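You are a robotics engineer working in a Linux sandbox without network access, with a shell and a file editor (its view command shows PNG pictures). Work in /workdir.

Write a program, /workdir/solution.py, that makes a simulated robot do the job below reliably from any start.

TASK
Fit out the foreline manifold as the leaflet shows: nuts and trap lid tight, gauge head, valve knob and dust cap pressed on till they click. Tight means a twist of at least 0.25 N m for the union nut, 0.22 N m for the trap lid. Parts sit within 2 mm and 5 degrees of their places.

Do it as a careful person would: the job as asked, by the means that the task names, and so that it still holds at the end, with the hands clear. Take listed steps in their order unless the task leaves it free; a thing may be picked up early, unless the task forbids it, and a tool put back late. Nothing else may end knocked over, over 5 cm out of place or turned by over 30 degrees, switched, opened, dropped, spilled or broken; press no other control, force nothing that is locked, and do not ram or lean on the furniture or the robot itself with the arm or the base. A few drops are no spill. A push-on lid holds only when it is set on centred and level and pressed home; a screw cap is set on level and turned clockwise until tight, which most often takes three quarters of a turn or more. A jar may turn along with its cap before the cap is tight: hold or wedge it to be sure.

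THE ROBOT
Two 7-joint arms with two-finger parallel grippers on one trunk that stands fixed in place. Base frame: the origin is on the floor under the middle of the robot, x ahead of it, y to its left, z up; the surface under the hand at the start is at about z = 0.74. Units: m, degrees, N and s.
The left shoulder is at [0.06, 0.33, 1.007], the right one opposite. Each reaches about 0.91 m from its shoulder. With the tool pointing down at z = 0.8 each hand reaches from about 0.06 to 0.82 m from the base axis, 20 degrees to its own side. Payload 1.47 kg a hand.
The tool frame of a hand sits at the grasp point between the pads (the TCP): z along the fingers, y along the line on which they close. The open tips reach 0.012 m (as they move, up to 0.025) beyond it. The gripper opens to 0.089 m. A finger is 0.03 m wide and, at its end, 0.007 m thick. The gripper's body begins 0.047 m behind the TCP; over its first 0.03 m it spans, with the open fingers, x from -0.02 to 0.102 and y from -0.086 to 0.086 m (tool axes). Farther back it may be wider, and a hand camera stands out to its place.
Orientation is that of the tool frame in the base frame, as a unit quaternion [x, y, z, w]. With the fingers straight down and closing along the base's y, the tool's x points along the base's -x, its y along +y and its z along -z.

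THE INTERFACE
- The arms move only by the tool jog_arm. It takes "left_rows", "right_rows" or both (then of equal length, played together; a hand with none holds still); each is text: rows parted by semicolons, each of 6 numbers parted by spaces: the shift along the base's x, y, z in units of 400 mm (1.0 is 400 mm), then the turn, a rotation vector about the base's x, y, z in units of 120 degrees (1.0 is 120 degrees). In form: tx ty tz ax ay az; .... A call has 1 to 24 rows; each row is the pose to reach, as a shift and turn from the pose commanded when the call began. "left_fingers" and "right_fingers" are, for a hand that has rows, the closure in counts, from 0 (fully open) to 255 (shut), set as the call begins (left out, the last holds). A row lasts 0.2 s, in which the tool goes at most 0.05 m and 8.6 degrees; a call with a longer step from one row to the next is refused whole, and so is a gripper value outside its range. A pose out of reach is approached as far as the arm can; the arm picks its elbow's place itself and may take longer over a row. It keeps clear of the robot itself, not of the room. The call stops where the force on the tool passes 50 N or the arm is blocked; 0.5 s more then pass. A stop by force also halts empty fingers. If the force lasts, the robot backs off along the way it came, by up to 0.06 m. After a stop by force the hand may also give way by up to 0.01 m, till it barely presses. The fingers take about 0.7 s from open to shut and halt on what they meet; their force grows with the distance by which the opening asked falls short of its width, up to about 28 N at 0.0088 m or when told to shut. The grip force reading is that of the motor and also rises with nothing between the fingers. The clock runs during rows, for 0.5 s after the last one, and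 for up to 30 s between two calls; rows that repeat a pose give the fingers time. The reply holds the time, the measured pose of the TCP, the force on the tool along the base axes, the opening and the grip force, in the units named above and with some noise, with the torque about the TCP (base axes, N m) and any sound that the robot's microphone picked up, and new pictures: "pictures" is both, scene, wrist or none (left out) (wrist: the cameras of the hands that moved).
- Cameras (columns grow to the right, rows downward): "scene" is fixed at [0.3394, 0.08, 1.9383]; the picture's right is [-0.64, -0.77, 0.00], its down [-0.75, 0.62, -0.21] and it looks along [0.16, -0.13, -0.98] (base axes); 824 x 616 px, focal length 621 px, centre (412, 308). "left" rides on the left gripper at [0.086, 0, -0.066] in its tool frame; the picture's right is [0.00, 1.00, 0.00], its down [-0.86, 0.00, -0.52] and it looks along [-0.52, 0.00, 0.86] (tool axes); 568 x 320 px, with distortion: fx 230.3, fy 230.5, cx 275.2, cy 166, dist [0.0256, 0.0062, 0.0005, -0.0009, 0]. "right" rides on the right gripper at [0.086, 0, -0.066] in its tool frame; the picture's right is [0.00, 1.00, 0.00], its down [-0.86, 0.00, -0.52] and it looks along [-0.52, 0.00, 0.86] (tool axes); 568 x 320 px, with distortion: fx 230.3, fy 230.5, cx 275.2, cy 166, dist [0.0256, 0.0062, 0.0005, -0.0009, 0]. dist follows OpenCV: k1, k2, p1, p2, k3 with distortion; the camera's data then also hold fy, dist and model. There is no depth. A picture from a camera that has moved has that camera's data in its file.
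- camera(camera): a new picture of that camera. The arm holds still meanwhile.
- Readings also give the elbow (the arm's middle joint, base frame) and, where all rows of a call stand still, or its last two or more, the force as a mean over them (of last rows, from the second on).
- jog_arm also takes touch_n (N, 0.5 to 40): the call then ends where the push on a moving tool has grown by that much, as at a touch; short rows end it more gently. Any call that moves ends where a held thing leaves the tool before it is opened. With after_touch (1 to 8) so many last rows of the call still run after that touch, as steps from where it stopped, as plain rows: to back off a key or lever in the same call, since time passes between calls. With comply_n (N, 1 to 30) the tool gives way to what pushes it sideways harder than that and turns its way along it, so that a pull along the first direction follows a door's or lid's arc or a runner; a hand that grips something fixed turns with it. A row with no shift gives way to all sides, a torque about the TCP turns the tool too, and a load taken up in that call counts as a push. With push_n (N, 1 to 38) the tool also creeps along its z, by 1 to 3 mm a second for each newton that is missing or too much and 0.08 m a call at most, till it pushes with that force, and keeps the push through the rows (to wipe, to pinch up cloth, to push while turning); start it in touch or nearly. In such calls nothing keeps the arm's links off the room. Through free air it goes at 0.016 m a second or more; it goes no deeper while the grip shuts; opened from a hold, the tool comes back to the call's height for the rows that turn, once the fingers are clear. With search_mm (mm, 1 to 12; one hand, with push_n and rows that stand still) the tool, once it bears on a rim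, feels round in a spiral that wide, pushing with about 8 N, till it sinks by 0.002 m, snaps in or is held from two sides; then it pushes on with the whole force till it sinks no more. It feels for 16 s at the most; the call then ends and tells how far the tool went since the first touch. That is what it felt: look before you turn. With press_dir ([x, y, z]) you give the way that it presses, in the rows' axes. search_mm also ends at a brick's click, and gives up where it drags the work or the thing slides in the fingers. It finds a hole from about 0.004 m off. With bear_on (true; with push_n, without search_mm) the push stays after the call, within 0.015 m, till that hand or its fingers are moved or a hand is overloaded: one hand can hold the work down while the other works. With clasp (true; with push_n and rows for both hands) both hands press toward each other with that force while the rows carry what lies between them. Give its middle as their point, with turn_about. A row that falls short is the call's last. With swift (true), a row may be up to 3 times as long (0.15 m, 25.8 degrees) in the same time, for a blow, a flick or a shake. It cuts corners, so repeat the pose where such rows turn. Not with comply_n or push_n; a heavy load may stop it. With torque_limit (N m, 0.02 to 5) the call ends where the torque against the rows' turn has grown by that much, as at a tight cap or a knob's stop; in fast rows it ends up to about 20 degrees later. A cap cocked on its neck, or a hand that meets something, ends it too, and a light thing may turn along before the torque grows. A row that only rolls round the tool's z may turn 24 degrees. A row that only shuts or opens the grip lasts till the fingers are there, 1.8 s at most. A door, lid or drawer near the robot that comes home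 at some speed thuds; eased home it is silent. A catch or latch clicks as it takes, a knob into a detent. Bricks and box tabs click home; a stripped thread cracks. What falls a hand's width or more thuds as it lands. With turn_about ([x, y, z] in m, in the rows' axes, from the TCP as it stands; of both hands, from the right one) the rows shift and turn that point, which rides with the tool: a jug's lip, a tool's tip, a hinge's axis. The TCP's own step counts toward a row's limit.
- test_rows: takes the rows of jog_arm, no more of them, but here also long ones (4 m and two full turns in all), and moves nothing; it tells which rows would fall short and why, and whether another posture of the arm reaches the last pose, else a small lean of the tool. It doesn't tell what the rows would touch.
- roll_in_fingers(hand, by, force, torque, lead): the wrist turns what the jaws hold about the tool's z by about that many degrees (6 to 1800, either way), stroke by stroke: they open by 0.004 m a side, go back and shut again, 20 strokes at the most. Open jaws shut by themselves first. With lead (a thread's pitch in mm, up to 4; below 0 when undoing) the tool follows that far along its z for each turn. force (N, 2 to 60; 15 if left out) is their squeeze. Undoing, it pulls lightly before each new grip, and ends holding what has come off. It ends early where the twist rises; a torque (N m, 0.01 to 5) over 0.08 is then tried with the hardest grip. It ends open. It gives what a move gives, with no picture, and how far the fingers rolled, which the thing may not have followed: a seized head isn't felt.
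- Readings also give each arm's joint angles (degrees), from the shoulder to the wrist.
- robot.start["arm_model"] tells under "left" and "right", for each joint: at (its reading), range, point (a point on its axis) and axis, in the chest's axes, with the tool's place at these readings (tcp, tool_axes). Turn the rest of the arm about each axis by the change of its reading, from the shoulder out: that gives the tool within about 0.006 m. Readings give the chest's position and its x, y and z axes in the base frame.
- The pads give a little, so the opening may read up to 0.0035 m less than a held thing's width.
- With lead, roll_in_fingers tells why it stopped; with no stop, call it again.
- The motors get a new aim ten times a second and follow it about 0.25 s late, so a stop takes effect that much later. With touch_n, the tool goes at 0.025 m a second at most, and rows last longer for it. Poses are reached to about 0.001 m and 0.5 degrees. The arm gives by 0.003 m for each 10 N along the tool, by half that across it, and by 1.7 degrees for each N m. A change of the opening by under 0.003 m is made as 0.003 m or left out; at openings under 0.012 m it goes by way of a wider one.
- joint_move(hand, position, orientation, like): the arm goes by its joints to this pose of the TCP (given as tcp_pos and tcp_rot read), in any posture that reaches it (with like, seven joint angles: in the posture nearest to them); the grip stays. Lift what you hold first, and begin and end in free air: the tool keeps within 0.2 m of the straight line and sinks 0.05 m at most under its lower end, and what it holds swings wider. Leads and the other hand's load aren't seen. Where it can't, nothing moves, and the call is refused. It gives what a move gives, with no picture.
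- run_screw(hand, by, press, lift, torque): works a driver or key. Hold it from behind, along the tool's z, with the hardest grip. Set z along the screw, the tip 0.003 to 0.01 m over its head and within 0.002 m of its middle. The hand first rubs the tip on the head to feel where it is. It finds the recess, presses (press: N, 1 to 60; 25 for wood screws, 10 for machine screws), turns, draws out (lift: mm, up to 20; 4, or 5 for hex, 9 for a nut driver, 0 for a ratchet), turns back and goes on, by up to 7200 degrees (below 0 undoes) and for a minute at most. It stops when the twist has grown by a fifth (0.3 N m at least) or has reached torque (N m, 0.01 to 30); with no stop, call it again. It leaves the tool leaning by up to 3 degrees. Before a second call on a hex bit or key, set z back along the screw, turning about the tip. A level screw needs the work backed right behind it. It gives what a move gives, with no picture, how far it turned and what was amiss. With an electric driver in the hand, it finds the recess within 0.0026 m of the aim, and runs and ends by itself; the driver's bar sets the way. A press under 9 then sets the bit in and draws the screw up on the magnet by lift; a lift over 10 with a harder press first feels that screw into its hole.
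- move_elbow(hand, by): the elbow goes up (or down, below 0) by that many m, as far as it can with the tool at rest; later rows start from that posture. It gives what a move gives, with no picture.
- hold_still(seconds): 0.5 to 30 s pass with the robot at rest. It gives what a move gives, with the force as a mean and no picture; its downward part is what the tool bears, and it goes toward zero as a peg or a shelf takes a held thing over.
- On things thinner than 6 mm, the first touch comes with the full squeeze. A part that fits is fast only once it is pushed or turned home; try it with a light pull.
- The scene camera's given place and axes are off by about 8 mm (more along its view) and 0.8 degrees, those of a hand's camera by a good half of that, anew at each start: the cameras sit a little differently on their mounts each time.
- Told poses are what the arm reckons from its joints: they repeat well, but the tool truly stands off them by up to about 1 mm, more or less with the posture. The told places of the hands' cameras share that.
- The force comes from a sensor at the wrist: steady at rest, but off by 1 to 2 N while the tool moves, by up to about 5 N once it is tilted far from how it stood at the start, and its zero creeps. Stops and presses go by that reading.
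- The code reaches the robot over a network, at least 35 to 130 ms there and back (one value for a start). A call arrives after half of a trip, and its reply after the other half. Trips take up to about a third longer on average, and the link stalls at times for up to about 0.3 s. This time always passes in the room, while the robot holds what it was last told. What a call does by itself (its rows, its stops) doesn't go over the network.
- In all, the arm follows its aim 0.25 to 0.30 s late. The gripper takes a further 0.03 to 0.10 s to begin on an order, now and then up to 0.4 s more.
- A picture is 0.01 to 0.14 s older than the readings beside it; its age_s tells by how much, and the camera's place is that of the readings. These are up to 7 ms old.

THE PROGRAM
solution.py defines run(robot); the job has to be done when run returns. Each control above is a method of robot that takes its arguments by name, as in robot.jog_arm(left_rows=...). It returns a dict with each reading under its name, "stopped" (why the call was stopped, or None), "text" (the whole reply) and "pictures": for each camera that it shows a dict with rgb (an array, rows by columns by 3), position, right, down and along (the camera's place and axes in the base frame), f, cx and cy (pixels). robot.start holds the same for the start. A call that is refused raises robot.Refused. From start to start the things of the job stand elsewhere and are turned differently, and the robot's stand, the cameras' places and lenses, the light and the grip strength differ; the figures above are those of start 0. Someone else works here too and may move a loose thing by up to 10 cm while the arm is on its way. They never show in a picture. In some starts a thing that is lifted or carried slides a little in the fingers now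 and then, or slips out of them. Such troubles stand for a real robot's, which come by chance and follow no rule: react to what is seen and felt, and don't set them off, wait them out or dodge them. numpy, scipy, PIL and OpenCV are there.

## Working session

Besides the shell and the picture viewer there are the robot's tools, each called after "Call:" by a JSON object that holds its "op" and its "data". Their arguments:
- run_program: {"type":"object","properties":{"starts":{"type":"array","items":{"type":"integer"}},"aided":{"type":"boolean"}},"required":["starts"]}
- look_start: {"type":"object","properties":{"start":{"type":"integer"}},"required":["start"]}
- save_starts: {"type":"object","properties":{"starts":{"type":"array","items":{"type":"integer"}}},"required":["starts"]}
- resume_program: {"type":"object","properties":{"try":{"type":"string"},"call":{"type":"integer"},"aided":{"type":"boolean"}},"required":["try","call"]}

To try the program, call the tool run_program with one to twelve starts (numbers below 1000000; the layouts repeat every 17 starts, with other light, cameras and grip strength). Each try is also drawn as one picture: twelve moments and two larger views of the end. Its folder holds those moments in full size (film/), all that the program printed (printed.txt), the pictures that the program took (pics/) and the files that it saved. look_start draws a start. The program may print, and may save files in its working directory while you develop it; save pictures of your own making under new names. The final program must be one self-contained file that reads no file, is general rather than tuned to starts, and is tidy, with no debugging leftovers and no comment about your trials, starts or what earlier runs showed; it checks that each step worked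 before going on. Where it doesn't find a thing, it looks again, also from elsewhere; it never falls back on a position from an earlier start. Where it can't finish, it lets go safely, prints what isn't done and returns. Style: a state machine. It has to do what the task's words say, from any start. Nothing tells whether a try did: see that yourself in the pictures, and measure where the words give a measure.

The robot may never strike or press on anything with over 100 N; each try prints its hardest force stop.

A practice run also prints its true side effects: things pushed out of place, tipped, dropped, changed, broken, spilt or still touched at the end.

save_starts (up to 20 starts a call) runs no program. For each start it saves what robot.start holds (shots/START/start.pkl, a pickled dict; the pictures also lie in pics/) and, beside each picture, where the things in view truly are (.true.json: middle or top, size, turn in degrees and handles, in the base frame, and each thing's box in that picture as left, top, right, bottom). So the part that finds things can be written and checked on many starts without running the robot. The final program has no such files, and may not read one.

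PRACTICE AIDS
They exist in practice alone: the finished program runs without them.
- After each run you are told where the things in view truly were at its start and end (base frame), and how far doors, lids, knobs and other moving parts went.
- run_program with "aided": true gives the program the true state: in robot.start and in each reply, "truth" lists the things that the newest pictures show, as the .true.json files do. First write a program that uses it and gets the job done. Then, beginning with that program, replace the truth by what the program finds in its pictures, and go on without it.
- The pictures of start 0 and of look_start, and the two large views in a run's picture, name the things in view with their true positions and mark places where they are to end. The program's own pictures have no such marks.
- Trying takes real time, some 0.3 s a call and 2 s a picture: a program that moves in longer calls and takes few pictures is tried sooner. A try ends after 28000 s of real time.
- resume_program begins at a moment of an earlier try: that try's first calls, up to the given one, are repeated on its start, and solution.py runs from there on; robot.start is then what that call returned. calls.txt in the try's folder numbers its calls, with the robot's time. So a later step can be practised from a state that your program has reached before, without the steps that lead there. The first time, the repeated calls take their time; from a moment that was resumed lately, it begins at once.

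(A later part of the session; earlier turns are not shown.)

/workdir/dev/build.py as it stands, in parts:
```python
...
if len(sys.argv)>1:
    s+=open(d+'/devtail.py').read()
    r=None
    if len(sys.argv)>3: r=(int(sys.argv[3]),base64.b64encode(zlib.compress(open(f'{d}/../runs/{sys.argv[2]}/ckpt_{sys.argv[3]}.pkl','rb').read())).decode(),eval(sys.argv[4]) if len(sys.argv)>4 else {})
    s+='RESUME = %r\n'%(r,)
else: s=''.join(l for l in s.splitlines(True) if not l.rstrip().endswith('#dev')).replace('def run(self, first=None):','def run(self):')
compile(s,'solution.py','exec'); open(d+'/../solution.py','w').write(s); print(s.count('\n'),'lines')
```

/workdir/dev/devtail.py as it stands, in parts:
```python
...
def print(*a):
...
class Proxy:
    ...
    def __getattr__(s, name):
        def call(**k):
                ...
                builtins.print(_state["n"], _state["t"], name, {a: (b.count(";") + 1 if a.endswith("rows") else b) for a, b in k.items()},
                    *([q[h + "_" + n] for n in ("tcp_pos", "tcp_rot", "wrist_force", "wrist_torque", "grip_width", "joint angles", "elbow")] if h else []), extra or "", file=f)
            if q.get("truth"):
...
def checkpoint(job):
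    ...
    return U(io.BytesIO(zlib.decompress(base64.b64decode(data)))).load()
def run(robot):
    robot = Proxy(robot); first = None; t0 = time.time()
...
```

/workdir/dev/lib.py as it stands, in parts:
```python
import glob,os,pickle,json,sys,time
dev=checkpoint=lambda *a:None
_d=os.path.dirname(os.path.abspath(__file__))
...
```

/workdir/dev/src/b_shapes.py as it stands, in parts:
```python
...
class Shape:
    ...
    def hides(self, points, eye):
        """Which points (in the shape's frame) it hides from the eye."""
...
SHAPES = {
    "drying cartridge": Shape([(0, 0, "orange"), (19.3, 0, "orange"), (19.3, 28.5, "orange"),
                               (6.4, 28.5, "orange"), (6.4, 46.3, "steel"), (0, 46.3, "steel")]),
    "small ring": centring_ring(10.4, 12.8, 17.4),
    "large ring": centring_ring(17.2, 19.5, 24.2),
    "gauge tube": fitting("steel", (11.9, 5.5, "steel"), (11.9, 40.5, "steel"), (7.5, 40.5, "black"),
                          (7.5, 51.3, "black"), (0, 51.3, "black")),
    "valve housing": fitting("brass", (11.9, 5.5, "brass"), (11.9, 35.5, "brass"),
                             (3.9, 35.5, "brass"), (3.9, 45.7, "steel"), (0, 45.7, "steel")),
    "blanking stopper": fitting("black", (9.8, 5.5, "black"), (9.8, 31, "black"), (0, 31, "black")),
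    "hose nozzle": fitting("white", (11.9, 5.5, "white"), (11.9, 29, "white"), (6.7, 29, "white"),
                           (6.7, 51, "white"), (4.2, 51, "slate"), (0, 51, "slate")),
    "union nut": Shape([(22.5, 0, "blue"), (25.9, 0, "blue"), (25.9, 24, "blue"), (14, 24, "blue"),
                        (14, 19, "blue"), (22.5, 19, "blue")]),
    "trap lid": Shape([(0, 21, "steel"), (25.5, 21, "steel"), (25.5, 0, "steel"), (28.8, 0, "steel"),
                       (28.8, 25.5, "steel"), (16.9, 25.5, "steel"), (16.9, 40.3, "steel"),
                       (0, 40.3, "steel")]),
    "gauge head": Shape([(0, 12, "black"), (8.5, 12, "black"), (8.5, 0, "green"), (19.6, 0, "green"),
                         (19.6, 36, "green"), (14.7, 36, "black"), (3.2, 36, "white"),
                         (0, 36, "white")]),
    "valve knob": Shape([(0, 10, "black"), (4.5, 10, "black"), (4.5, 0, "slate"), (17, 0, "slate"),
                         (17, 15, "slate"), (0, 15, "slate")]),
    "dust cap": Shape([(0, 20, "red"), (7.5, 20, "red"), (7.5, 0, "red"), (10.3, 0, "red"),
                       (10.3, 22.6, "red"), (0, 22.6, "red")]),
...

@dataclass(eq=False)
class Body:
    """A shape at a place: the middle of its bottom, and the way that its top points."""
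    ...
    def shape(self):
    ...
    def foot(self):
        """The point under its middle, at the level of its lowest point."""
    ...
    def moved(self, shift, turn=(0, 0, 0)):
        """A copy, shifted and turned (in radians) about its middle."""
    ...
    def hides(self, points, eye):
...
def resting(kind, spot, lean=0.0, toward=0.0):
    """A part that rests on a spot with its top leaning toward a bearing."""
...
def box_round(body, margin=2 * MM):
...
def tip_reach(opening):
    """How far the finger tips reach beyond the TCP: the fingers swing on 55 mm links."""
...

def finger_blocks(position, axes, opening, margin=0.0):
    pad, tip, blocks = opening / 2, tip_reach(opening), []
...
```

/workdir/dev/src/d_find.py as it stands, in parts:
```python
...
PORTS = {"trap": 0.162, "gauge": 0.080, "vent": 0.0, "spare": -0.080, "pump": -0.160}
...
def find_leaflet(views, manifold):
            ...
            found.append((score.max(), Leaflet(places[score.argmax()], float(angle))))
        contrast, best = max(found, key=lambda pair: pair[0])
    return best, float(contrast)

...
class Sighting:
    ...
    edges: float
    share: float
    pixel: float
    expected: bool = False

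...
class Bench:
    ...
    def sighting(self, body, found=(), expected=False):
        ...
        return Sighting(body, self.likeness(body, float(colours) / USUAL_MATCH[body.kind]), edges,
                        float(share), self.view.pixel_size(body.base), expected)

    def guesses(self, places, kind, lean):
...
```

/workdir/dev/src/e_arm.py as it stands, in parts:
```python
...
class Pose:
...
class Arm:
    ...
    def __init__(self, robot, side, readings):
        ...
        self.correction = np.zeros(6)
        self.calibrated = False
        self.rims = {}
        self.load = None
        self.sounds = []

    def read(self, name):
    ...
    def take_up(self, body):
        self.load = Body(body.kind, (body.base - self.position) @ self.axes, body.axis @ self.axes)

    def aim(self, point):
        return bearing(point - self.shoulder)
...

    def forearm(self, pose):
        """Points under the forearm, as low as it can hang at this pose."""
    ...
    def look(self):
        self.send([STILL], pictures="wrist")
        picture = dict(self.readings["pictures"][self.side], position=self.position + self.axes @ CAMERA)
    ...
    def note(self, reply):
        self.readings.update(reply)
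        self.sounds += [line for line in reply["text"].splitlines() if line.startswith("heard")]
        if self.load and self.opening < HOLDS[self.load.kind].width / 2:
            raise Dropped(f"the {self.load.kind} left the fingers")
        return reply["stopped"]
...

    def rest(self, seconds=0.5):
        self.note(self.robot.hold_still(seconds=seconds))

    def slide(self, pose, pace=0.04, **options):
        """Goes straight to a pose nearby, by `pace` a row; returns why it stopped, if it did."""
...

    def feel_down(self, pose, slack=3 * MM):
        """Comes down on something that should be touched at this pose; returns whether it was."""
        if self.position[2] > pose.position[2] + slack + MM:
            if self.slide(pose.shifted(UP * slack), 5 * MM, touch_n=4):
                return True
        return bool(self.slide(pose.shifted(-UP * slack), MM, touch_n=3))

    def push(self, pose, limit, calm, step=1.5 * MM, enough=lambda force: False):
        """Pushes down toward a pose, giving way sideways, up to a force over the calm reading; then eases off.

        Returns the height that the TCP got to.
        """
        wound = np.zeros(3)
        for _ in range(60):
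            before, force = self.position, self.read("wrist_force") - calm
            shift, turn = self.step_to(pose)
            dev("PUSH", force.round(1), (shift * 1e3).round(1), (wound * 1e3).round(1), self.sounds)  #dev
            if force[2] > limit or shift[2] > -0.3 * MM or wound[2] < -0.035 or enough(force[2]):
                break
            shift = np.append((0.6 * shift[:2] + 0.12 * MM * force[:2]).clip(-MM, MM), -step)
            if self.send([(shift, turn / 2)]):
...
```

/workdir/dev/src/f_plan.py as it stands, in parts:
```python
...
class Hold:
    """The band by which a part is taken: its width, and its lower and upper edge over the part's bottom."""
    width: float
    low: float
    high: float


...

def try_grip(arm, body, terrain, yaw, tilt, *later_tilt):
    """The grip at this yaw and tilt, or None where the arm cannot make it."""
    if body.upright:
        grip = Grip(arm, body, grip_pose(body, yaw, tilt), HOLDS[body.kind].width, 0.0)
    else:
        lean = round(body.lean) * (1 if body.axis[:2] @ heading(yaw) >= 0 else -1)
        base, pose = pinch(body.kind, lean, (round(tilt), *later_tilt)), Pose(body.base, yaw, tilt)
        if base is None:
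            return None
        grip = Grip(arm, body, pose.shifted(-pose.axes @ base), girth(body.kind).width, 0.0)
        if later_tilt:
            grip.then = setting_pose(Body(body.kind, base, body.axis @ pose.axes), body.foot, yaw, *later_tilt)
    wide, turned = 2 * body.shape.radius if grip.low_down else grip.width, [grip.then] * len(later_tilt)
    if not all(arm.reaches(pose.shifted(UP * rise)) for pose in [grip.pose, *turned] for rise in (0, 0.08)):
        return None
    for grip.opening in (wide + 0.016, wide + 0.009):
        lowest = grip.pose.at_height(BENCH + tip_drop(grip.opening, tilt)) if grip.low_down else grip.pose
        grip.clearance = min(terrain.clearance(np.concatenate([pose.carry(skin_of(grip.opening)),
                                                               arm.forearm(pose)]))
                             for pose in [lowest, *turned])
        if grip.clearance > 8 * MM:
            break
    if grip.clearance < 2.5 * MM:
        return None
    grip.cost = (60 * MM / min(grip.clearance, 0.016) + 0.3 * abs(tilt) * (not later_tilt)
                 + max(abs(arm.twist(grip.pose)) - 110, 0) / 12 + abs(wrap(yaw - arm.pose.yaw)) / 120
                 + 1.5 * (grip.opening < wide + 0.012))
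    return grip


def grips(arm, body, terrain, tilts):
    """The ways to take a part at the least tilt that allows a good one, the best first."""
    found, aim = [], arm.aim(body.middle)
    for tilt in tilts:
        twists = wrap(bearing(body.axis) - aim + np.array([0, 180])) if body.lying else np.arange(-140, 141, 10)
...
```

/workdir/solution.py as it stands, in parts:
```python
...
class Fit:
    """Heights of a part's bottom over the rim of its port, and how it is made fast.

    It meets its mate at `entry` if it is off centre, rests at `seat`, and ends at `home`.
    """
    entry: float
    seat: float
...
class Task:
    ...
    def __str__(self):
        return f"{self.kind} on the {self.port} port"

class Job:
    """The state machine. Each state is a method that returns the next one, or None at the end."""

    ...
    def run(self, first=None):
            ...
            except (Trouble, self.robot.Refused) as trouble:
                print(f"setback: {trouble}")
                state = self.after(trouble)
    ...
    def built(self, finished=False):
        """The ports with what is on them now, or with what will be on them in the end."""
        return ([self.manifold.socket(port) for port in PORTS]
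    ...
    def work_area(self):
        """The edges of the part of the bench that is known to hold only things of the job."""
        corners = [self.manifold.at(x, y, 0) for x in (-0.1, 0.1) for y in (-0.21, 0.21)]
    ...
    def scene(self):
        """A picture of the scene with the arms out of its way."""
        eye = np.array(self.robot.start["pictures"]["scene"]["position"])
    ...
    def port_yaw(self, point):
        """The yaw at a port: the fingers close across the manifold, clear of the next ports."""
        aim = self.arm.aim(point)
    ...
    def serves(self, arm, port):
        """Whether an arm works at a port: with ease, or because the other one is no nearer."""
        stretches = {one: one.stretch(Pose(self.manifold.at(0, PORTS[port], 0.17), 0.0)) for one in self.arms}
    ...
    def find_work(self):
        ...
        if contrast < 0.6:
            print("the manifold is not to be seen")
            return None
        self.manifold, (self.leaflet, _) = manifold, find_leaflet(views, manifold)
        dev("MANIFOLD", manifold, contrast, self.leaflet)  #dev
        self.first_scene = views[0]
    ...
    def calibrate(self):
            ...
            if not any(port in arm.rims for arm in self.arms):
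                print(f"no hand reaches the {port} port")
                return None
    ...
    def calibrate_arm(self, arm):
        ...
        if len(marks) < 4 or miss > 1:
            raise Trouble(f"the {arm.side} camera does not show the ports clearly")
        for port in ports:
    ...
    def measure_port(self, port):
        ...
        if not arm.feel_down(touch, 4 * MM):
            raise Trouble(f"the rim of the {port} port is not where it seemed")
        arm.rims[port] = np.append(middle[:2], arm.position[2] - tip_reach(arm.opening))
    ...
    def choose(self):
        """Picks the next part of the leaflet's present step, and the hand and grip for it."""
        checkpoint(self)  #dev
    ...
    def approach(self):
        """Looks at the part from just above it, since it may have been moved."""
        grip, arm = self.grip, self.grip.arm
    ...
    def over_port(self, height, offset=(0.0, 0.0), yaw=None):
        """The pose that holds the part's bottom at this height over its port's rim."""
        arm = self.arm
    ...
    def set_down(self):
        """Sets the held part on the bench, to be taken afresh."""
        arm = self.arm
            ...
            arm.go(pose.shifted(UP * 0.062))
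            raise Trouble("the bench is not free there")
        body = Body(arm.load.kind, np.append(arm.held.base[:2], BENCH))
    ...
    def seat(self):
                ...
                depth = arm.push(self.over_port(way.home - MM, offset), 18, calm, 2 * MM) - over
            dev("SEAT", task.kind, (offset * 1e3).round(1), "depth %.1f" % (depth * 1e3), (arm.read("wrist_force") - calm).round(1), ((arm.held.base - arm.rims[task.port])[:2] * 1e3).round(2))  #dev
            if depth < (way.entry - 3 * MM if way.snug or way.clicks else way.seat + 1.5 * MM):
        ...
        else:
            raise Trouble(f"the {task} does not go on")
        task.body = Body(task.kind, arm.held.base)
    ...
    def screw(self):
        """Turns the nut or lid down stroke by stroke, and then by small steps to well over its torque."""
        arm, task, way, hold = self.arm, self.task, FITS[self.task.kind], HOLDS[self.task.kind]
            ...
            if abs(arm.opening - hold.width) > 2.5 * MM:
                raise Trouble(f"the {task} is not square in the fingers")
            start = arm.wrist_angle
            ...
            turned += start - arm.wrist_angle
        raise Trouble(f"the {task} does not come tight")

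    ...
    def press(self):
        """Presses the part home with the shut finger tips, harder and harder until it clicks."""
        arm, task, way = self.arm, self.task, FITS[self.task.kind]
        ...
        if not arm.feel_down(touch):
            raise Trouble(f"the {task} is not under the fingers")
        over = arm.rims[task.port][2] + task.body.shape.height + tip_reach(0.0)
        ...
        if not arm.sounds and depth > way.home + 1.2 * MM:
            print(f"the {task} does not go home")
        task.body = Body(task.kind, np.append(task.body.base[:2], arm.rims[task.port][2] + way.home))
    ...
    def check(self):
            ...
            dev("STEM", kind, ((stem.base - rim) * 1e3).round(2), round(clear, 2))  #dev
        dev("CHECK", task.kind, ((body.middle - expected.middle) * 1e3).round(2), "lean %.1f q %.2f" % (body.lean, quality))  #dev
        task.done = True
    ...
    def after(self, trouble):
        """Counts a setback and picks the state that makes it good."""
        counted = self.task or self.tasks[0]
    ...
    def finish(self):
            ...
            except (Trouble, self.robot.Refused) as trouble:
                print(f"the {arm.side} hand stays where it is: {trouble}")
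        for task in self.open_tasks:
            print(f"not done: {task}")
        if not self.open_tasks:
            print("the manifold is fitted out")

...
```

```bash
cd /workdir/dev; grep -h LEVEL ../runs/016*/log.txt | awk '{print $4}' | sort | uniq -c | awk '{printf "%s:%s ",$2,$1}'; echo; grep -h DROP ../runs/017_start0/log.txt | head -3 | cut -c1-250; grep -h "left the" ../runs/017_start0/calls.log | head -1 | cut -c1-700
python - <<'E'
import re
p='src/e_arm.py'; s=open(p).read()
s=s.replace('''        self.calibrated = False
        self.rims = {}
        self.load = None
        self.sounds = []
''','''        self.rims = {}
        self.load, self.load_width = None, 0.0
        self.clicked = False
''')
s=s.replace('''        self.load = Body(body.kind, (body.base - self.position) @ self.axes, body.axis @ self.axes)
''','''        self.load = Body(body.kind, (body.base - self.position) @ self.axes, body.axis @ self.axes)
        self.load_width = self.opening
''')
s=s.replace('''        self.sounds += [line for line in reply["text"].splitlines() if line.startswith("heard")]
        if self.load and self.opening < HOLDS[self.load.kind].width / 2:
''','''        self.clicked |= any(line.startswith("heard") and ("snap" in line or "click" in line)
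                            for line in reply["text"].splitlines())
        if self.load and self.opening < self.load_width / 2:
''')
s=s.replace('''    def feel_down(self, pose, slack=3 * MM):
        """Comes down on something that should be touched at this pose; returns whether it was."""
        if self.position[2] > pose.position[2] + slack + MM:
            if self.slide(pose.shifted(UP * slack), 5 * MM, touch_n=4):
                return True
        return bool(self.slide(pose.shifted(-UP * slack), MM, touch_n=3))
''','''    def feel_down(self, pose, beyond=3 * MM):
        """Comes down on something that should be touched at this pose; returns whether it was."""
        if self.position[2] > pose.position[2] + 4.5 * MM:
            if self.slide(pose.shifted(UP * 3.5 * MM), 5 * MM, touch_n=4):
                return True
        return bool(self.slide(pose.shifted(-UP * beyond), MM, touch_n=3))
''')
s=s.replace("self.sounds)  #dev","self.clicked)  #dev")
s=s.replace('''    def rest(self, seconds=0.5):
        self.note(self.robot.hold_still(seconds=seconds))

''','')
open(p,'w').write(s)

p='src/f_plan.py'; s=open(p).read()
a=s.index("def try_grip("); b=s.index("def grips(")
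s=s[:a]+'''def try_grip(arm, body, terrain, yaw, tilt, *later_tilt):
    """The best grip at this yaw and tilt, or None where the arm cannot make one."""
    if body.upright:
        plain = Grip(arm, body, grip_pose(body, yaw, tilt), HOLDS[body.kind].width)
    else:
        lean = round(body.lean) * (1 if body.axis[:2] @ heading(yaw) >= 0 else -1)
        base, pose = pinch(body.kind, lean, (round(tilt), *later_tilt)), Pose(body.base, yaw, tilt)
        if base is None:
            return None
        plain = Grip(arm, body, pose.shifted(-pose.axes @ base), girth(body.kind).width)
        if later_tilt:
            plain.then = setting_pose(Body(body.kind, base, body.axis @ pose.axes), body.foot, yaw, *later_tilt)
    wide = 2 * body.shape.radius if plain.low_down else plain.width
    turned, found = [plain.then] * len(later_tilt), []
    if not all(arm.reaches(pose.shifted(UP * rise)) for pose in [plain.pose, *turned] for rise in (0, 0.08)):
        return None
    asides = (0, 7 * MM, -7 * MM) if tilt == 0 and not body.lying else (0,)
    for aside, play in itertools.product(asides, (0.016, 0.009)):
        grip = replace(plain, pose=plain.pose.shifted(plain.pose.axes[:, 0] * aside), opening=wide + play)
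        lowest = grip.pose.at_height(BENCH + tip_drop(grip.opening, tilt)) if grip.low_down else grip.pose
        grip.clearance = min(terrain.clearance(np.concatenate([pose.carry(skin_of(grip.opening)),
                                                               arm.forearm(pose)]))
                             for pose in [lowest, *turned])
        if grip.clearance > 2.5 * MM:
            grip.cost = (60 * MM / min(grip.clearance, 0.016) + 0.3 * abs(tilt) * (not later_tilt)
                         + max(abs(arm.twist(grip.pose)) - 110, 0) / 12 + abs(wrap(yaw - arm.pose.yaw)) / 120
                         + 1.5 * (play < 0.012) + 5 * bool(aside))
            found.append(grip)
        if grip.clearance > 8 * MM:
            break
    return min(found, key=lambda grip: grip.cost, default=None)


'''+s[b:]
s=s.replace('''    width: float
    opening: float
    then: Pose = None
''','''    width: float
    opening: float = 0.0
    then: Pose = None
''')
open(p,'w').write(s)
E
cat > src/g_job.py <<'E'


# ---------------------------------------------------------------- the job

@dataclass(frozen=True)
class Fit:
    """Heights of a part's bottom over the rim of its port, and how it is made fast.

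    It meets its mate at `entry` if it is off centre, comes to rest at `seat` if it is centred,
    and ends at `home`. The finger tips feel its top when they are open by `span`.
    """
    entry: float
    seat: float
    home: float
    span: float = 0.0
    torque: float = 0.0
    clicks: bool = False
    snug: bool = False

    @property
    def pressed(self):
        return self.clicks or self.snug

    def is_on(self, depth):
        return self.home - 3 * MM < depth < self.entry - min(0.45 * (self.entry - self.seat), 4 * MM)


def fit(*heights, **fastening):
    return Fit(*np.multiply(heights, MM), **fastening)


FITS = {
    "drying cartridge": fit(0, -10, -34, snug=True),
    "small ring": fit(0, -3, -3), "large ring": fit(0, -3, -3, 28),
    "gauge tube": fit(8, 5, 5), "valve housing": fit(8, 5, 5),
    "blanking stopper": fit(8, 5, 5), "hose nozzle": fit(8, 5, 5),
    "union nut": fit(0.3, -2.5, -9, 34, torque=0.25), "trap lid": fit(0.3, -2.5, -9, torque=0.22),
    "gauge head": fit(56.5, 52, 47, clicks=True, snug=True),
    "valve knob": fit(50.7, 43.3, 41.8, clicks=True), "dust cap": fit(56, 37, 35.6, clicks=True),
}
LEAFLET_STEPS = (
    (2, "drying cartridge", "trap"),
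    (3, "large ring", "trap"), *((3, "small ring", port) for port in SMALL_PORTS),
    (4, "gauge tube", "gauge"), (4, "valve housing", "vent"),
    (4, "blanking stopper", "spare"), (4, "hose nozzle", "pump"),
    (5, "trap lid", "trap"), *((5, "union nut", port) for port in SMALL_PORTS),
    (6, "gauge head", "gauge"), (6, "valve knob", "vent"), (6, "dust cap", "pump"),
)
TILTS = tuple(range(0, 66, 5))
PITCH = 2.2 * MM
TRIES = 30


@dataclass(eq=False)
class Task:
    """One part for one port. Its body is the part once it is on; `fast` is screwed or pressed home."""
    step: int
    kind: str
    port: str
    body: Body = None
    fast: bool = False
    done: bool = False
    tries: int = 0
    misfits: int = 0

    def __str__(self):
        return f"{self.kind} on the {self.port} port"


class Job:
    """The state machine. Each state is a method that returns the next one, or None at the end."""

    def __init__(self, robot):
        readings = dict(robot.start)
        self.robot = robot
        self.arms = [Arm(robot, side, readings) for side in ("right", "left")]
        self.tasks = [Task(*entry) for entry in LEAFLET_STEPS]
        self.manifold = self.leaflet = self.first_scene = None
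        self.scene_marks, self.scene_correction = [], np.zeros(6)
        self.loose, self.footprint = [], []
        self.upset, self.lookouts, self.spurned = set(), {}, []
        self.stems = {}
        self.arm, self.task, self.grip, self.relay = None, self.tasks[0], None, False

    def run(self, first=None):
        state = self.find_work
        state = first or state  #dev
        while state and self.task.tries <= TRIES:
            dev("STATE", state.__name__, self.task, self.arm and self.arm.side)  #dev
            try:
                state = state()
            except (Trouble, self.robot.Refused) as trouble:
                print(f"setback: {trouble}")
                state = self.recover(trouble)
        self.finish()

    # ------------------------------------------------------------ what is known

    @property
    def open_tasks(self):
        return [task for task in self.tasks if not task.done]

    def on_port(self, task, depth):
        socket = self.manifold.socket(task.port)
        return Body(task.kind, socket.base + UP * (socket.shape.height + depth))

    def built(self, finished=False):
        """The ports with what is on them now, or with what will be on them in the end."""
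        return ([self.manifold.socket(port) for port in PORTS]
                + [task.body or self.on_port(task, FITS[task.kind].home)
                   for task in self.tasks if task.body or finished])

    def stack_top(self, port):
        return max([self.manifold.socket(port).top]
                   + [task.body.top for task in self.tasks if task.port == port and task.body])

    def doubt_port(self, port):
        """Has the last part on a port examined again."""
        for task in [task for task in self.tasks if task.port == port and task.body][-1:]:
            task.done = False

    def work_area(self):
        """The edges of the part of the bench that is known to hold only things of the job."""
        corners = [self.manifold.at(x, y, 0) for x in (-0.1, 0.1) for y in (-0.21, 0.21)]
        corners += self.footprint + [s.body.foot for s in self.loose if s.worth > 1.05]
        return ConvexHull(np.array(corners)[:, :2]).equations

    def loose_but(self, body):
        return [s for s in self.loose if body is None or apart(s.body.middle, body.middle) > 0.012]

    def terrain(self, without=None, finished=False):
        loose = [s.body for s in self.loose_but(without)]
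        return Terrain(self.manifold, self.leaflet, self.work_area(), self.built(finished) + loose)

    def in_zone(self, points):
        local = (points - self.manifold.origin) @ level_axes(self.manifold.angle)
        return (np.abs(local[..., 0] - 0.01) < 0.34) & (np.abs(local[..., 1]) < 0.56)

    def scene(self):
        """A picture of the scene with the arms out of its way."""
        eye = np.array(self.robot.start["pictures"]["scene"]["position"])
        floor = disc_grid(np.array([0.5, 0.0, BENCH]), 0.35, 0.03)
        for arm in self.arms:
            self.park(arm)
        hidden = {arm: np.any([block.hides(floor, eye) for block in arm.blocks()], 0).mean()
                  for arm in self.arms}
        dev("HIDDEN", list(hidden.values()))  #dev
        if max(hidden.values()) > 0.25:
            self.park(max(hidden, key=hidden.get), -55)
        picture = self.robot.camera(camera="scene")["pictures"]["scene"]
        return View(picture, self.scene_correction, [block for arm in self.arms for block in arm.blocks()])

    def survey(self, view, middle, radius, extra=()):
        """Brings the list of loose parts up to date within a circle; returns what the view shows there."""
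        blocks = self.manifold.blocks() + self.leaflet.blocks()
        bench = Bench(view, self.in_zone, blocks + [box_round(body) for body in [*self.built(), *extra]])
        places = disc_grid(np.append(middle[:2], BENCH), radius, 4 * MM)
        places = places[self.in_zone(places) & view.inside(view.project(places))]
        within = [s for s in self.loose if apart(s.body.middle, middle) < radius - 0.01]
        known = [s.body for s in within if view.pixel_size(s.body.middle) < CLOSE_PIXEL]
        shown = [s for s in within if bench.share_shown(s.body) > 0.8]
        seen = bench.parts(places, dict.fromkeys(task.kind for task in self.tasks if not task.body),
                           self.upset, known)
        dev("SEEN", [(s.body.kind, s.body.foot[:2].round(4).tolist(), round(s.body.lean), round(s.colours, 2), round(s.edges, 2), round(s.share, 2)) for s in seen])  #dev
        better = [new for new in seen if not any(touching(new.body, old.body) and new.share < min(0.8, old.share)
                                                 for old in self.loose)]
        gone = [old for old in shown if not any(touching(new.body, old.body) for new in seen)]
        self.loose = better + [old for old in self.loose
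                               if old not in gone and not any(touching(new.body, old.body) for new in better)]
        return seen

    def wanted(self, kind):
        return [task for task in self.tasks if task.kind == kind and not task.body]

    def sightings(self, kind):
        """The likeliest loose parts of a kind, no more than are still wanted."""
        found = sorted((s for s in self.loose if s.body.kind == kind), key=lambda s: -s.worth)
        return [s.body for s in found[:len(self.wanted(kind))]]

    def lose(self, body):
        """Forgets where a part was, and has it sought from there outward."""
        self.loose = self.loose_but(body)
        self.lookouts[body.kind] = ([(body.middle, twist) for twist in (0, 130, -130)]
                                    + self.round_of_lookouts(body.middle))

    def round_of_lookouts(self, first):
        """Spots to look at with a twist of the hand for each; None stands for the scene camera."""
        spots = [self.manifold.at(x, y, 0) for x in (-0.16, 0.05) for y in np.linspace(-0.4, 0.4, 5)]
        twist = (20, 130, -70, -130, 70)[self.task.tries % 5]
        return [None] + [(spot, twist) for spot in sorted(spots, key=lambda spot: apart(spot, first))]

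    # ------------------------------------------------------------ moves that several states use

    def park(self, arm, outward=55):
        aim = outward * np.sign(arm.shoulder[1])
        spot = arm.shoulder + np.append(0.27 * heading(aim), 0.07)
        if np.linalg.norm(arm.position - spot) > 0.02:
            goal = Pose(spot, aim + np.clip(arm.wrist_angle, -90, 90))
            if self.leaflet:
                travel(arm, goal, self.terrain())
            else:
                arm.swing(goal)

    def use(self, arm):
        for other in self.arms:
            if other is not arm:
                self.park(other)
        self.arm = arm

    def port_yaw(self, point):
        """The yaw at a port: the fingers close across the manifold, clear of the next ports."""
        twists = wrap(self.manifold.angle + np.array([90, -90]) - self.arm.aim(point))
        costs = np.abs(twists) + 1000 * (np.abs(twists) > 135) + np.abs(twists - self.arm.wrist_angle)
        return self.arm.aim(point) + twists[costs.argmin()]

    def serves(self, arm, port):
        """Whether an arm works at a port: with ease, or because the other one is no nearer."""
        stretches = {one: one.stretch(Pose(self.manifold.at(0, PORTS[port], 0.17), 0.0)) for one in self.arms}
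        return stretches[arm] < max(0.615, min(stretches.values()) + 0.004)

    def servers(self, port):
        return [arm for arm in self.arms if port in arm.rims]

    # ------------------------------------------------------------ states: finding the work

    def find_work(self):
        views = [self.scene()]
        manifold, contrast = find_manifold(views[0])
        lookouts = [(arm, y, twist) for twist in (140, -100) for y in (0.1, 0.35) for arm in self.arms]
        while contrast < 0.9 and lookouts:
            arm, y, twist = lookouts.pop(0)
            self.use(arm)
            arm.swing(arm.within_reach(np.array([0.5, y * np.sign(arm.shoulder[1]), BENCH + 0.32]), twist))
            views.append(arm.look())
            manifold, contrast = max((manifold, contrast), find_manifold(views[-1]), key=lambda pair: pair[1])
        if contrast < 0.6:
            print("the manifold is not to be seen")
            return None
        self.manifold, self.leaflet = manifold, find_leaflet(views, manifold)
        dev("MANIFOLD", manifold, contrast, self.leaflet)  #dev
        self.first_scene, self.scene_marks = views[0], bore_marks(views[0], manifold, 4 * MM)
        return self.calibrate

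    def calibrate(self):
        """Learns how each camera sits, and where each hand finds the rims of its ports."""
        for arm in sorted(self.arms, key=lambda arm: apart(arm.shoulder, self.manifold.origin)):
            if not arm.rims and any(self.serves(arm, port) for port in PORTS):
                self.calibrate_arm(arm)
        for port in PORTS:
            if not self.servers(port):
                print(f"no hand reaches the {port} port")
                return None
        self.scene_correction = adjust(self.scene_marks, self.manifold, (0.007, 0.008), [1e-5] * 4)[0]
        self.first_scene.correct(self.scene_correction)
        self.leaflet = find_leaflet([self.first_scene], self.manifold)
        dev("LEAFLET", self.leaflet, self.scene_correction)  #dev
        self.survey(self.first_scene, self.manifold.origin, 0.66)
        self.footprint = [s.body.foot for s in self.loose if s.worth > 1.05]
        return self.choose

    def calibrate_arm(self, arm):
        self.use(arm)
        nearest = min(SMALL_PORTS, key=lambda port: apart(self.manifold.socket(port).base, arm.shoulder))
        anchor = self.manifold.at(0, np.clip(PORTS[nearest], -0.1, 0.02), 0.19 + 0.02 * (self.task.tries % 3))
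        doubt, views, marks = (0.004, 0.006), [], []
        for twist in np.array([110, 0, -110]) * (1 if arm.wrist_angle > 0 else -1):
            travel(arm, arm.within_reach(anchor, twist), self.terrain(), 0.085)
            views.append(arm.look())
            guess, contrast = find_manifold(views[-1], self.manifold)
            if contrast > 0.45:
                marks += bore_marks(views[-1], guess, 5 * MM)
        correction, placed, miss = adjust(marks, self.manifold, doubt, (0.02, 0.02, 0.001, 1.5))
        dev("CAL1", arm.side, len(marks), miss, correction, placed)  #dev
        if len(marks) < 4 or miss > 1:
            raise Trouble(f"the {arm.side} camera does not show the ports clearly")
        self.manifold = Manifold(np.append(placed.origin[:2], BENCH), placed.angle)
        felt = {port: self.feel_port(port) for port in PORTS if self.serves(arm, port)}
        rise = np.mean([height - self.manifold.socket(port).top for port, (_, height) in felt.items()])
        placed = Manifold(self.manifold.origin + UP * rise, placed.angle)
        views += [view for pair, _ in felt.values() for view in pair]
        for search in (5 * MM, 2.5 * MM, 2.5 * MM):
            for view in views:
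                view.correct(correction)
            marks = [mark for view in views for mark in bore_marks(view, placed, search)]
            correction, placed, miss = adjust(marks, placed, doubt, (0.005, 0.005, 0.0001, 0.5))
        for port, (pair, height) in felt.items():
            socket = placed.socket(port)
            fits = [fit_edges(view, socket, LEVEL * 2 * MM, 2 * MM) for view in pair]
            clear = min(quality for _, quality in fits) > 0.25
            middle = np.mean([body.base for body, _ in fits], 0) if clear else socket.base
            arm.rims[port] = np.append(middle[:2], height)
            dev("PORT", port, arm.rims[port], [(((b.base - socket.base)[:2] * 1e3).round(2).tolist(), round(q, 2)) for b, q in fits])  #dev
        dev("CAL2", arm.side, len(marks), miss, correction, placed)  #dev
        arm.correction = correction
        self.manifold = Manifold(np.append(placed.origin[:2], BENCH), placed.angle)

    def feel_port(self, port):
        """Views of a port from two opposite sides, whose errors cancel, and the felt height of its rim."""
        arm, socket = self.arm, self.manifold.socket(port)
        top, opening = np.append(socket.base[:2], socket.top), 2 * socket.shape.radius - 0.013
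        pose = Pose(top + UP * 0.06, arm.aim(top) + (90 if arm.wrist_angle > 0 else -90))
        travel(arm, pose, self.terrain(), 0.07)
        views = [arm.look()]
        arm.roll(-2 * arm.twist(pose))
        views.append(arm.look())
        touch = Pose(top + UP * tip_reach(opening), arm.pose.yaw)
        arm.go(touch.shifted(UP * 0.008), 0.015, opening=opening)
        if not arm.feel_down(touch, 4 * MM):
            raise Trouble(f"the rim of the {port} port is not where it seemed")
        return views, arm.position[2] - tip_reach(arm.opening)

    # ------------------------------------------------------------ states: choosing and finding a part

    def onward_grips(self, task, body, terrain):
        """The grips that bring a part on: straight to its port, or toward upright if it is upset."""
        if body.upright:
            return [grip for arm in self.servers(task.port) for grip in grips(arm, body, terrain, [0])]
        return [grip for arm in self.arms for grip in turning_grips(arm, body, terrain)]

    def price(self, grip):
        failures = sum(arm is grip.arm and apart(pose.position, grip.pose.position) < 0.03
                       and abs(wrap(pose.yaw - grip.pose.yaw)) < 35 for arm, pose in self.spurned)
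        return grip.cost + 3 * (grip.arm is not self.arm) + 30 * (not grip.arm.rims) + 12 * failures

    def relays(self, task, body):
        """Options of price, task, grip and whether the part is set down on the bench again."""
        terrain = self.terrain(body)
        return [(self.price(grip) + 15, task, grip, True)
                for arm in self.arms for grip in grips(arm, body, terrain, TILTS)]

    def step_options(self, tasks):
        """The options for the parts of one step, as far as the first task that has a good one."""
        options = []
        for task in tasks:
            for body in self.sightings(task.kind):
                way = 10 * apart(body.middle, self.manifold.socket(task.port).base)
                found = [(self.price(grip), task, grip, not body.upright)
                         for grip in self.onward_grips(task, body, self.terrain(body))]
                if not any(option[0] < 18 for option in found):
                    found += self.relays(task, body)
                options += [(price + way, *rest) for price, *rest in found]
            if any(option[0] < 12 for option in options):
                break
        return options

    def early_options(self):
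        """The options for fetching a part that the fitted manifold would shut in."""
        for task in self.open_tasks:
            for body in self.sightings(task.kind) * (task.tries < 2):
                terrain = self.terrain(body, finished=True)
                if not any(grip.clearance > 7 * MM
                           for arm in self.arms for grip in grips(arm, body, terrain, TILTS)):
                    options = self.relays(task, body)
                    if options:
                        return options
        return []

    def clearing_options(self, body):
        """The options for moving away the parts that stand next to one."""
        return [option for task in self.open_tasks for other in self.sightings(task.kind)
                if 0 < apart(other.middle, body.middle) < 0.085 for option in self.relays(task, other)]

    def choose(self):
        """Picks the next part of the leaflet's present step, and the hand and grip for it."""
        checkpoint(self)  #dev
        if not self.open_tasks:
            return None
        for self.task in self.open_tasks:
            if self.task.body:
                return self.examine
        tasks = [task for task in self.open_tasks if task.step == self.open_tasks[0].step]
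        for self.task in tasks:
            if len(self.sightings(self.task.kind)) < len(self.wanted(self.task.kind)):
                return self.search
        body = self.sightings(self.task.kind)[0]
        before_fittings = tasks[0].step == 4 and len(tasks) == len(SMALL_PORTS)
        options = ((before_fittings and self.early_options()) or self.step_options(tasks)
                   or self.clearing_options(body))
        if not options:
            self.lose(body)
            raise Trouble(f"no hand can get at the {body.kind}")
        _, self.task, self.grip, self.relay = min(options, key=lambda option: option[0])
        self.task.tries += 1
        dev("CHOSE", self.task, self.grip.arm.side, self.grip.body.foot.round(4), "lean %.0f yaw %.0f tilt %.0f clr %.1f cost %.1f" % (self.grip.body.lean, self.grip.pose.yaw, self.grip.pose.tilt, self.grip.clearance * 1e3, self.grip.cost), "relay" * self.relay, self.grip.then and self.grip.then.tilt)  #dev
        return self.approach

    def search(self):
        """Looks for a missing part from the next lookout."""
        kind, origin = self.task.kind, self.manifold.origin
        lookouts = self.lookouts.setdefault(kind, self.round_of_lookouts(origin))
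        if not lookouts:
            del self.lookouts[kind]
            self.upset.add(kind)
            self.task.tries += 5
            raise Trouble(f"the {kind} is not to be seen")
        lookout = lookouts.pop(0)
        if lookout is None:
            self.survey(self.scene(), origin, 0.66)
        else:
            spot, twist = np.append(lookout[0][:2], BENCH + 0.19), lookout[1]
            self.use(min(self.arms, key=lambda arm: apart(arm.shoulder, spot) + (not arm.rims)
                         + 0.15 * (arm is not self.arm)))
            travel(self.arm, self.arm.within_reach(spot, twist), self.terrain(), 0.085)
            self.survey(self.arm.look(), spot, 0.22)
        return self.choose

    def approach(self):
        """Looks at the part from just above it, since it may have been moved."""
        grip, arm, old = self.grip, self.grip.arm, self.grip.body
        self.use(arm)
        for pose in viewpoints(grip, self.terrain()):
            travel(arm, pose, self.terrain(), grip.opening)
            seen = [s.body for s in self.survey(arm.look(), old.middle, 0.13)
                    if s.body.kind == old.kind and apart(s.body.middle, old.middle) < 0.02]
            if seen or not any(s.body is old for s in self.loose):
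                break
        if not seen:
            self.lose(old)
            raise Trouble(f"the {old.kind} is not where it was seen")
        body, yaw = seen[0], grip.pose.yaw
        if body.lying:
            yaw += wrap(2 * (bearing(body.axis) - yaw)) / 2
        alike = abs(body.lean - old.lean) < 5 and (not old.lying or body.axis @ old.axis > 0.9)
        self.grip = alike and try_grip(arm, body, self.terrain(body), yaw, grip.pose.tilt,
                                       *([grip.then.tilt] if grip.then else []))
        dev("AGAIN", ((body.middle - old.middle) * 1e3).round(1), self.grip and round(self.grip.clearance * 1e3, 1))  #dev
        if self.grip and self.grip.clearance > 0.6 * min(grip.clearance, 0.01):
            return self.take
        self.loose = self.loose_but(body) + [Sighting(body, 1.0, 0.5, 1.0)]
        return self.choose

    # ------------------------------------------------------------ states: taking and carrying

    def shut_on(self, body, width):
        """Grips a part, which the fingers centre between them."""
        arm = self.arm
        opening = arm.opening
        arm.set_fingers(0.0)
        reached = arm.opening
        if abs(reached - width) > 2.5 * MM:
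            arm.set_fingers(opening)
            raise Trouble(f"the fingers shut to {reached / MM:.0f} mm on the {body.kind}")
        closing = arm.axes[:, 1]
        arm.take_up(body.moved(closing * ((arm.position - body.middle) @ closing)))

    def take(self):
        """Feels the bench beside the part and grips the part at a known height over it."""
        grip, arm, rise = self.grip, self.arm, 0.0
        self.spurned.append((arm, grip.pose))
        travel(arm, grip.above, self.terrain(), grip.opening)
        self.lose(grip.body)
        lowest = grip.pose.at_height(BENCH + tip_drop(arm.opening, grip.pose.tilt))
        if arm.feel_down(lowest, 3 * MM) if grip.low_down else arm.slide(grip.pose, 5 * MM, touch_n=4):
            rise = arm.position[2] - lowest.position[2]
            if rise > 3.3 * MM:
                raise Trouble(f"a finger met something over the {grip.body.kind}")
        dev("LEVEL", round(BENCH + rise, 4), arm.read("wrist_force"), (arm.position - grip.pose.position).round(4))  #dev
        arm.go(grip.pose.shifted(UP * rise), 0.015)
        self.shut_on(grip.body.moved(UP * rise), grip.width)
        dev("HELD", grip.body.kind, "w %.4f" % arm.opening, (arm.load.base * 1e3).round(1))  #dev
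        sabotage(self)  #dev
        self.spurned.pop()
        return self.set_down if self.relay else self.carry

    def over_port(self, height, offset=(0.0, 0.0), yaw=None):
        """The pose that holds the part's bottom at this height over its port's rim."""
        arm = self.arm
        offset = np.add(offset, self.stems.get(self.task.port, 0.0))
        pose = Pose(arm.rims[self.task.port] + [*offset, height], arm.pose.yaw if yaw is None else yaw)
        return pose.shifted(-pose.axes @ arm.load.base)

    def carry(self):
        rim = self.arm.rims[self.task.port]
        clear = self.stack_top(self.task.port) - rim[2] + 0.02
        travel(self.arm, self.over_port(clear, yaw=self.port_yaw(rim)), self.terrain())
        return self.seat

    def roomy_spots(self, radius):
        """Spots of the work area with room for a part, the handiest first."""
        area, spots = self.work_area(), disc_grid(self.manifold.origin, 0.5, 0.015)
        spots = spots[(spots[:, :2] @ area[:, :2].T + area[:, 2]).max(1) < -0.025]
        local = (spots - self.manifold.origin) @ level_axes(self.manifold.angle)
        room = np.linalg.norm(np.maximum(np.abs(local[:, :2]) - [0.05, 0.22], 0), axis=1)
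        for body in [s.body for s in self.loose]:
            room = np.minimum(room, np.linalg.norm((spots - body.middle)[:, :2], axis=1) - body.spread)
        costs = (0.5 / room.clip(MM, 0.085) + 6 * np.linalg.norm(spots - self.arm.position, axis=1)
                 + 20 * (local[:, 0] > 0.02))
        return [spots[k] for k in np.argsort(costs) if room[k] > radius + 0.012]

    def free_pose(self):
        """A pose for setting the held part down, if may be where it can be brought on."""
        arm, load, tilt = self.arm, self.arm.load, self.grip.pose.tilt
        now, later = self.terrain(), self.terrain(finished=True)
        takers = self.servers(self.task.port) if self.grip.body.upright else [arm]
        spots = self.roomy_spots(self.grip.body.spread)
        handy = [spot for spot in spots if any(0.2 < taker.stretch(Pose(spot + UP * 0.1, 0.0))
                                               < taker.STRETCH - 0.02 for taker in takers)]
        for choice, least, terrain in ((handy, 9 * MM, later), (handy, 3 * MM, now), (spots, 3 * MM, None)):
            for spot in choice:
                pose = setting_pose(load, spot, arm.aim(spot), tilt)
                if not arm.reaches(pose):
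                    continue
                body = settled(pose.holding(load))
                giving = [grip for grip in grips(arm, body, now, [tilt]) if grip.clearance > least]
                if giving and (terrain is None or any(grip.clearance > least for grip in
                                                      self.onward_grips(self.task, body, terrain))):
                    return setting_pose(load, spot, giving[0].pose.yaw, tilt)
        raise Trouble(f"there is no room to set the {load.kind} down")

    def set_down(self):
        """Sets the held part on the bench, to be taken afresh."""
        arm, opening = self.arm, self.grip.opening
        if self.grip.then:
            pose = setting_pose(arm.load, self.grip.body.foot, self.grip.then.yaw, self.grip.then.tilt)
            travel(arm, pose.shifted(UP * HOVER), self.terrain())
        for _ in range(0 if self.grip.then else 4):
            pose = self.free_pose()
            travel(arm, pose.shifted(UP * HOVER), self.terrain())
            self.survey(arm.look(), pose.holding(arm.load).middle, 0.11, [arm.held, arm.held.moved(-UP * 0.012)])
            if self.terrain().clearance(pose.carry(skin_of(opening, arm.load))) > 2 * MM:
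                break
        touched = arm.feel_down(pose, 4 * MM)
        dev("DOWN", touched, arm.held.foot.round(4), round(arm.held.lean))  #dev
        if not touched or arm.held.foot[2] > BENCH + 0.018:
            arm.go(pose.shifted(UP * HOVER))
            self.loose.append(Sighting(Body(self.task.kind, pose.holding(arm.load).foot), 0.0, 0.0, 0.0))
            raise Trouble("the bench is not free there")
        self.loose.append(Sighting(settled(arm.held), 1.0, 0.7, 1.0))
        arm.let_go(opening)
        arm.go(pose.shifted(UP * HOVER), 0.02)
        return self.choose

    # ------------------------------------------------------------ states: fitting a part

    def depth(self):
        return float(self.arm.held.base[2] - self.arm.rims[self.task.port][2])

    def lower(self, offset):
        """Lowers the part, aiming afresh on the way, until it meets something."""
        way, above = FITS[self.task.kind], FITS[self.task.kind].entry + 2.5 * MM
        heights = np.linspace(self.depth(), above, int(abs(self.depth() - above) / 0.02) + 3)[1:]
        stages = [(height, 4 * MM) for height in heights]
        if way.entry - way.seat > 0.012:
            stages += [(way.entry - 3 * MM, MM), (way.seat + 2 * MM, 2.5 * MM)]
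        for height, pace in stages + [(way.seat - 4 * MM, MM)]:
            if self.arm.slide(self.over_port(height, offset), pace, touch_n=3.5 if pace == MM else 4):
                return

    def seat(self):
        """Sets the part on. Where it meets the rim instead, it feels round for the way in."""
        arm, task, way = self.arm, self.task, FITS[self.task.kind]
        arm.clicked = False
        for offset in np.concatenate([np.zeros((1, 3)), circle(1.2 * MM, 3)])[:, :2]:
            self.lower(offset)
            dev("SEAT", task.kind, (offset * 1e3).round(1), "depth %.1f" % (self.depth() * 1e3), ((arm.held.base - arm.rims[task.port])[:2] * 1e3).round(2))  #dev
            if self.depth() < way.entry + 3 * MM and not way.is_on(self.depth()):
                arm.send([STILL] * 2, push_n=13 if way.snug else 8, search_mm=3)
                dev("FELT", "depth %.1f" % (self.depth() * 1e3), ((arm.held.base - arm.rims[task.port])[:2] * 1e3).round(2), arm.read("wrist_force"), arm.pose.tilt, [l for l in arm.readings["text"].split("\n") if not l.startswith(("left", "right", "chest", "t:", "truth"))])  #dev
            if way.is_on(self.depth()) or arm.clicked:
                task.body = self.on_port(task, self.depth() if way.pressed else way.seat)
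                self.upset.discard(task.kind)
                arm.let_go(HOLDS[task.kind].width + 0.011)
                return self.screw if way.torque else self.press if way.pressed else self.check
            if not way.home - 3 * MM < self.depth() < way.entry + 3 * MM:
                break
            arm.go(self.over_port(way.entry + 4 * MM, offset), 5 * MM)
        task.misfits += 1
        if task.misfits > 1:
            self.upset.add(task.kind)
            self.doubt_port(task.port)
        raise Trouble(f"the {task} does not go on")

    def twist_felt(self, zero):
        return float(self.arm.read("wrist_torque")[2] - zero)

    def screw(self):
        """Turns the nut or lid down stroke by stroke, and then by small steps to well over its torque."""
        arm, task, way, hold = self.arm, self.task, FITS[self.task.kind], HOLDS[self.task.kind]
        rim = arm.rims[task.port]
        ahead = (task.body.base[2] - self.on_port(task, way.home).base[2]) / PITCH * 360
        while ahead > -1100:
            arm.set_fingers(hold.width + 0.011)
            arm.roll(150 - arm.wrist_angle)
            height = way.home + max(ahead, 0) / 360 * PITCH + hold.low + tip_reach(hold.width)
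            arm.go(Pose(rim + UP * height, arm.pose.yaw))
            zero = self.twist_felt(0.0)
            arm.set_fingers(0.0)
            if abs(arm.opening - hold.width) > 2.5 * MM:
                arm.set_fingers(hold.width + 0.011)
                raise Trouble(f"the {task} is not square in the fingers")
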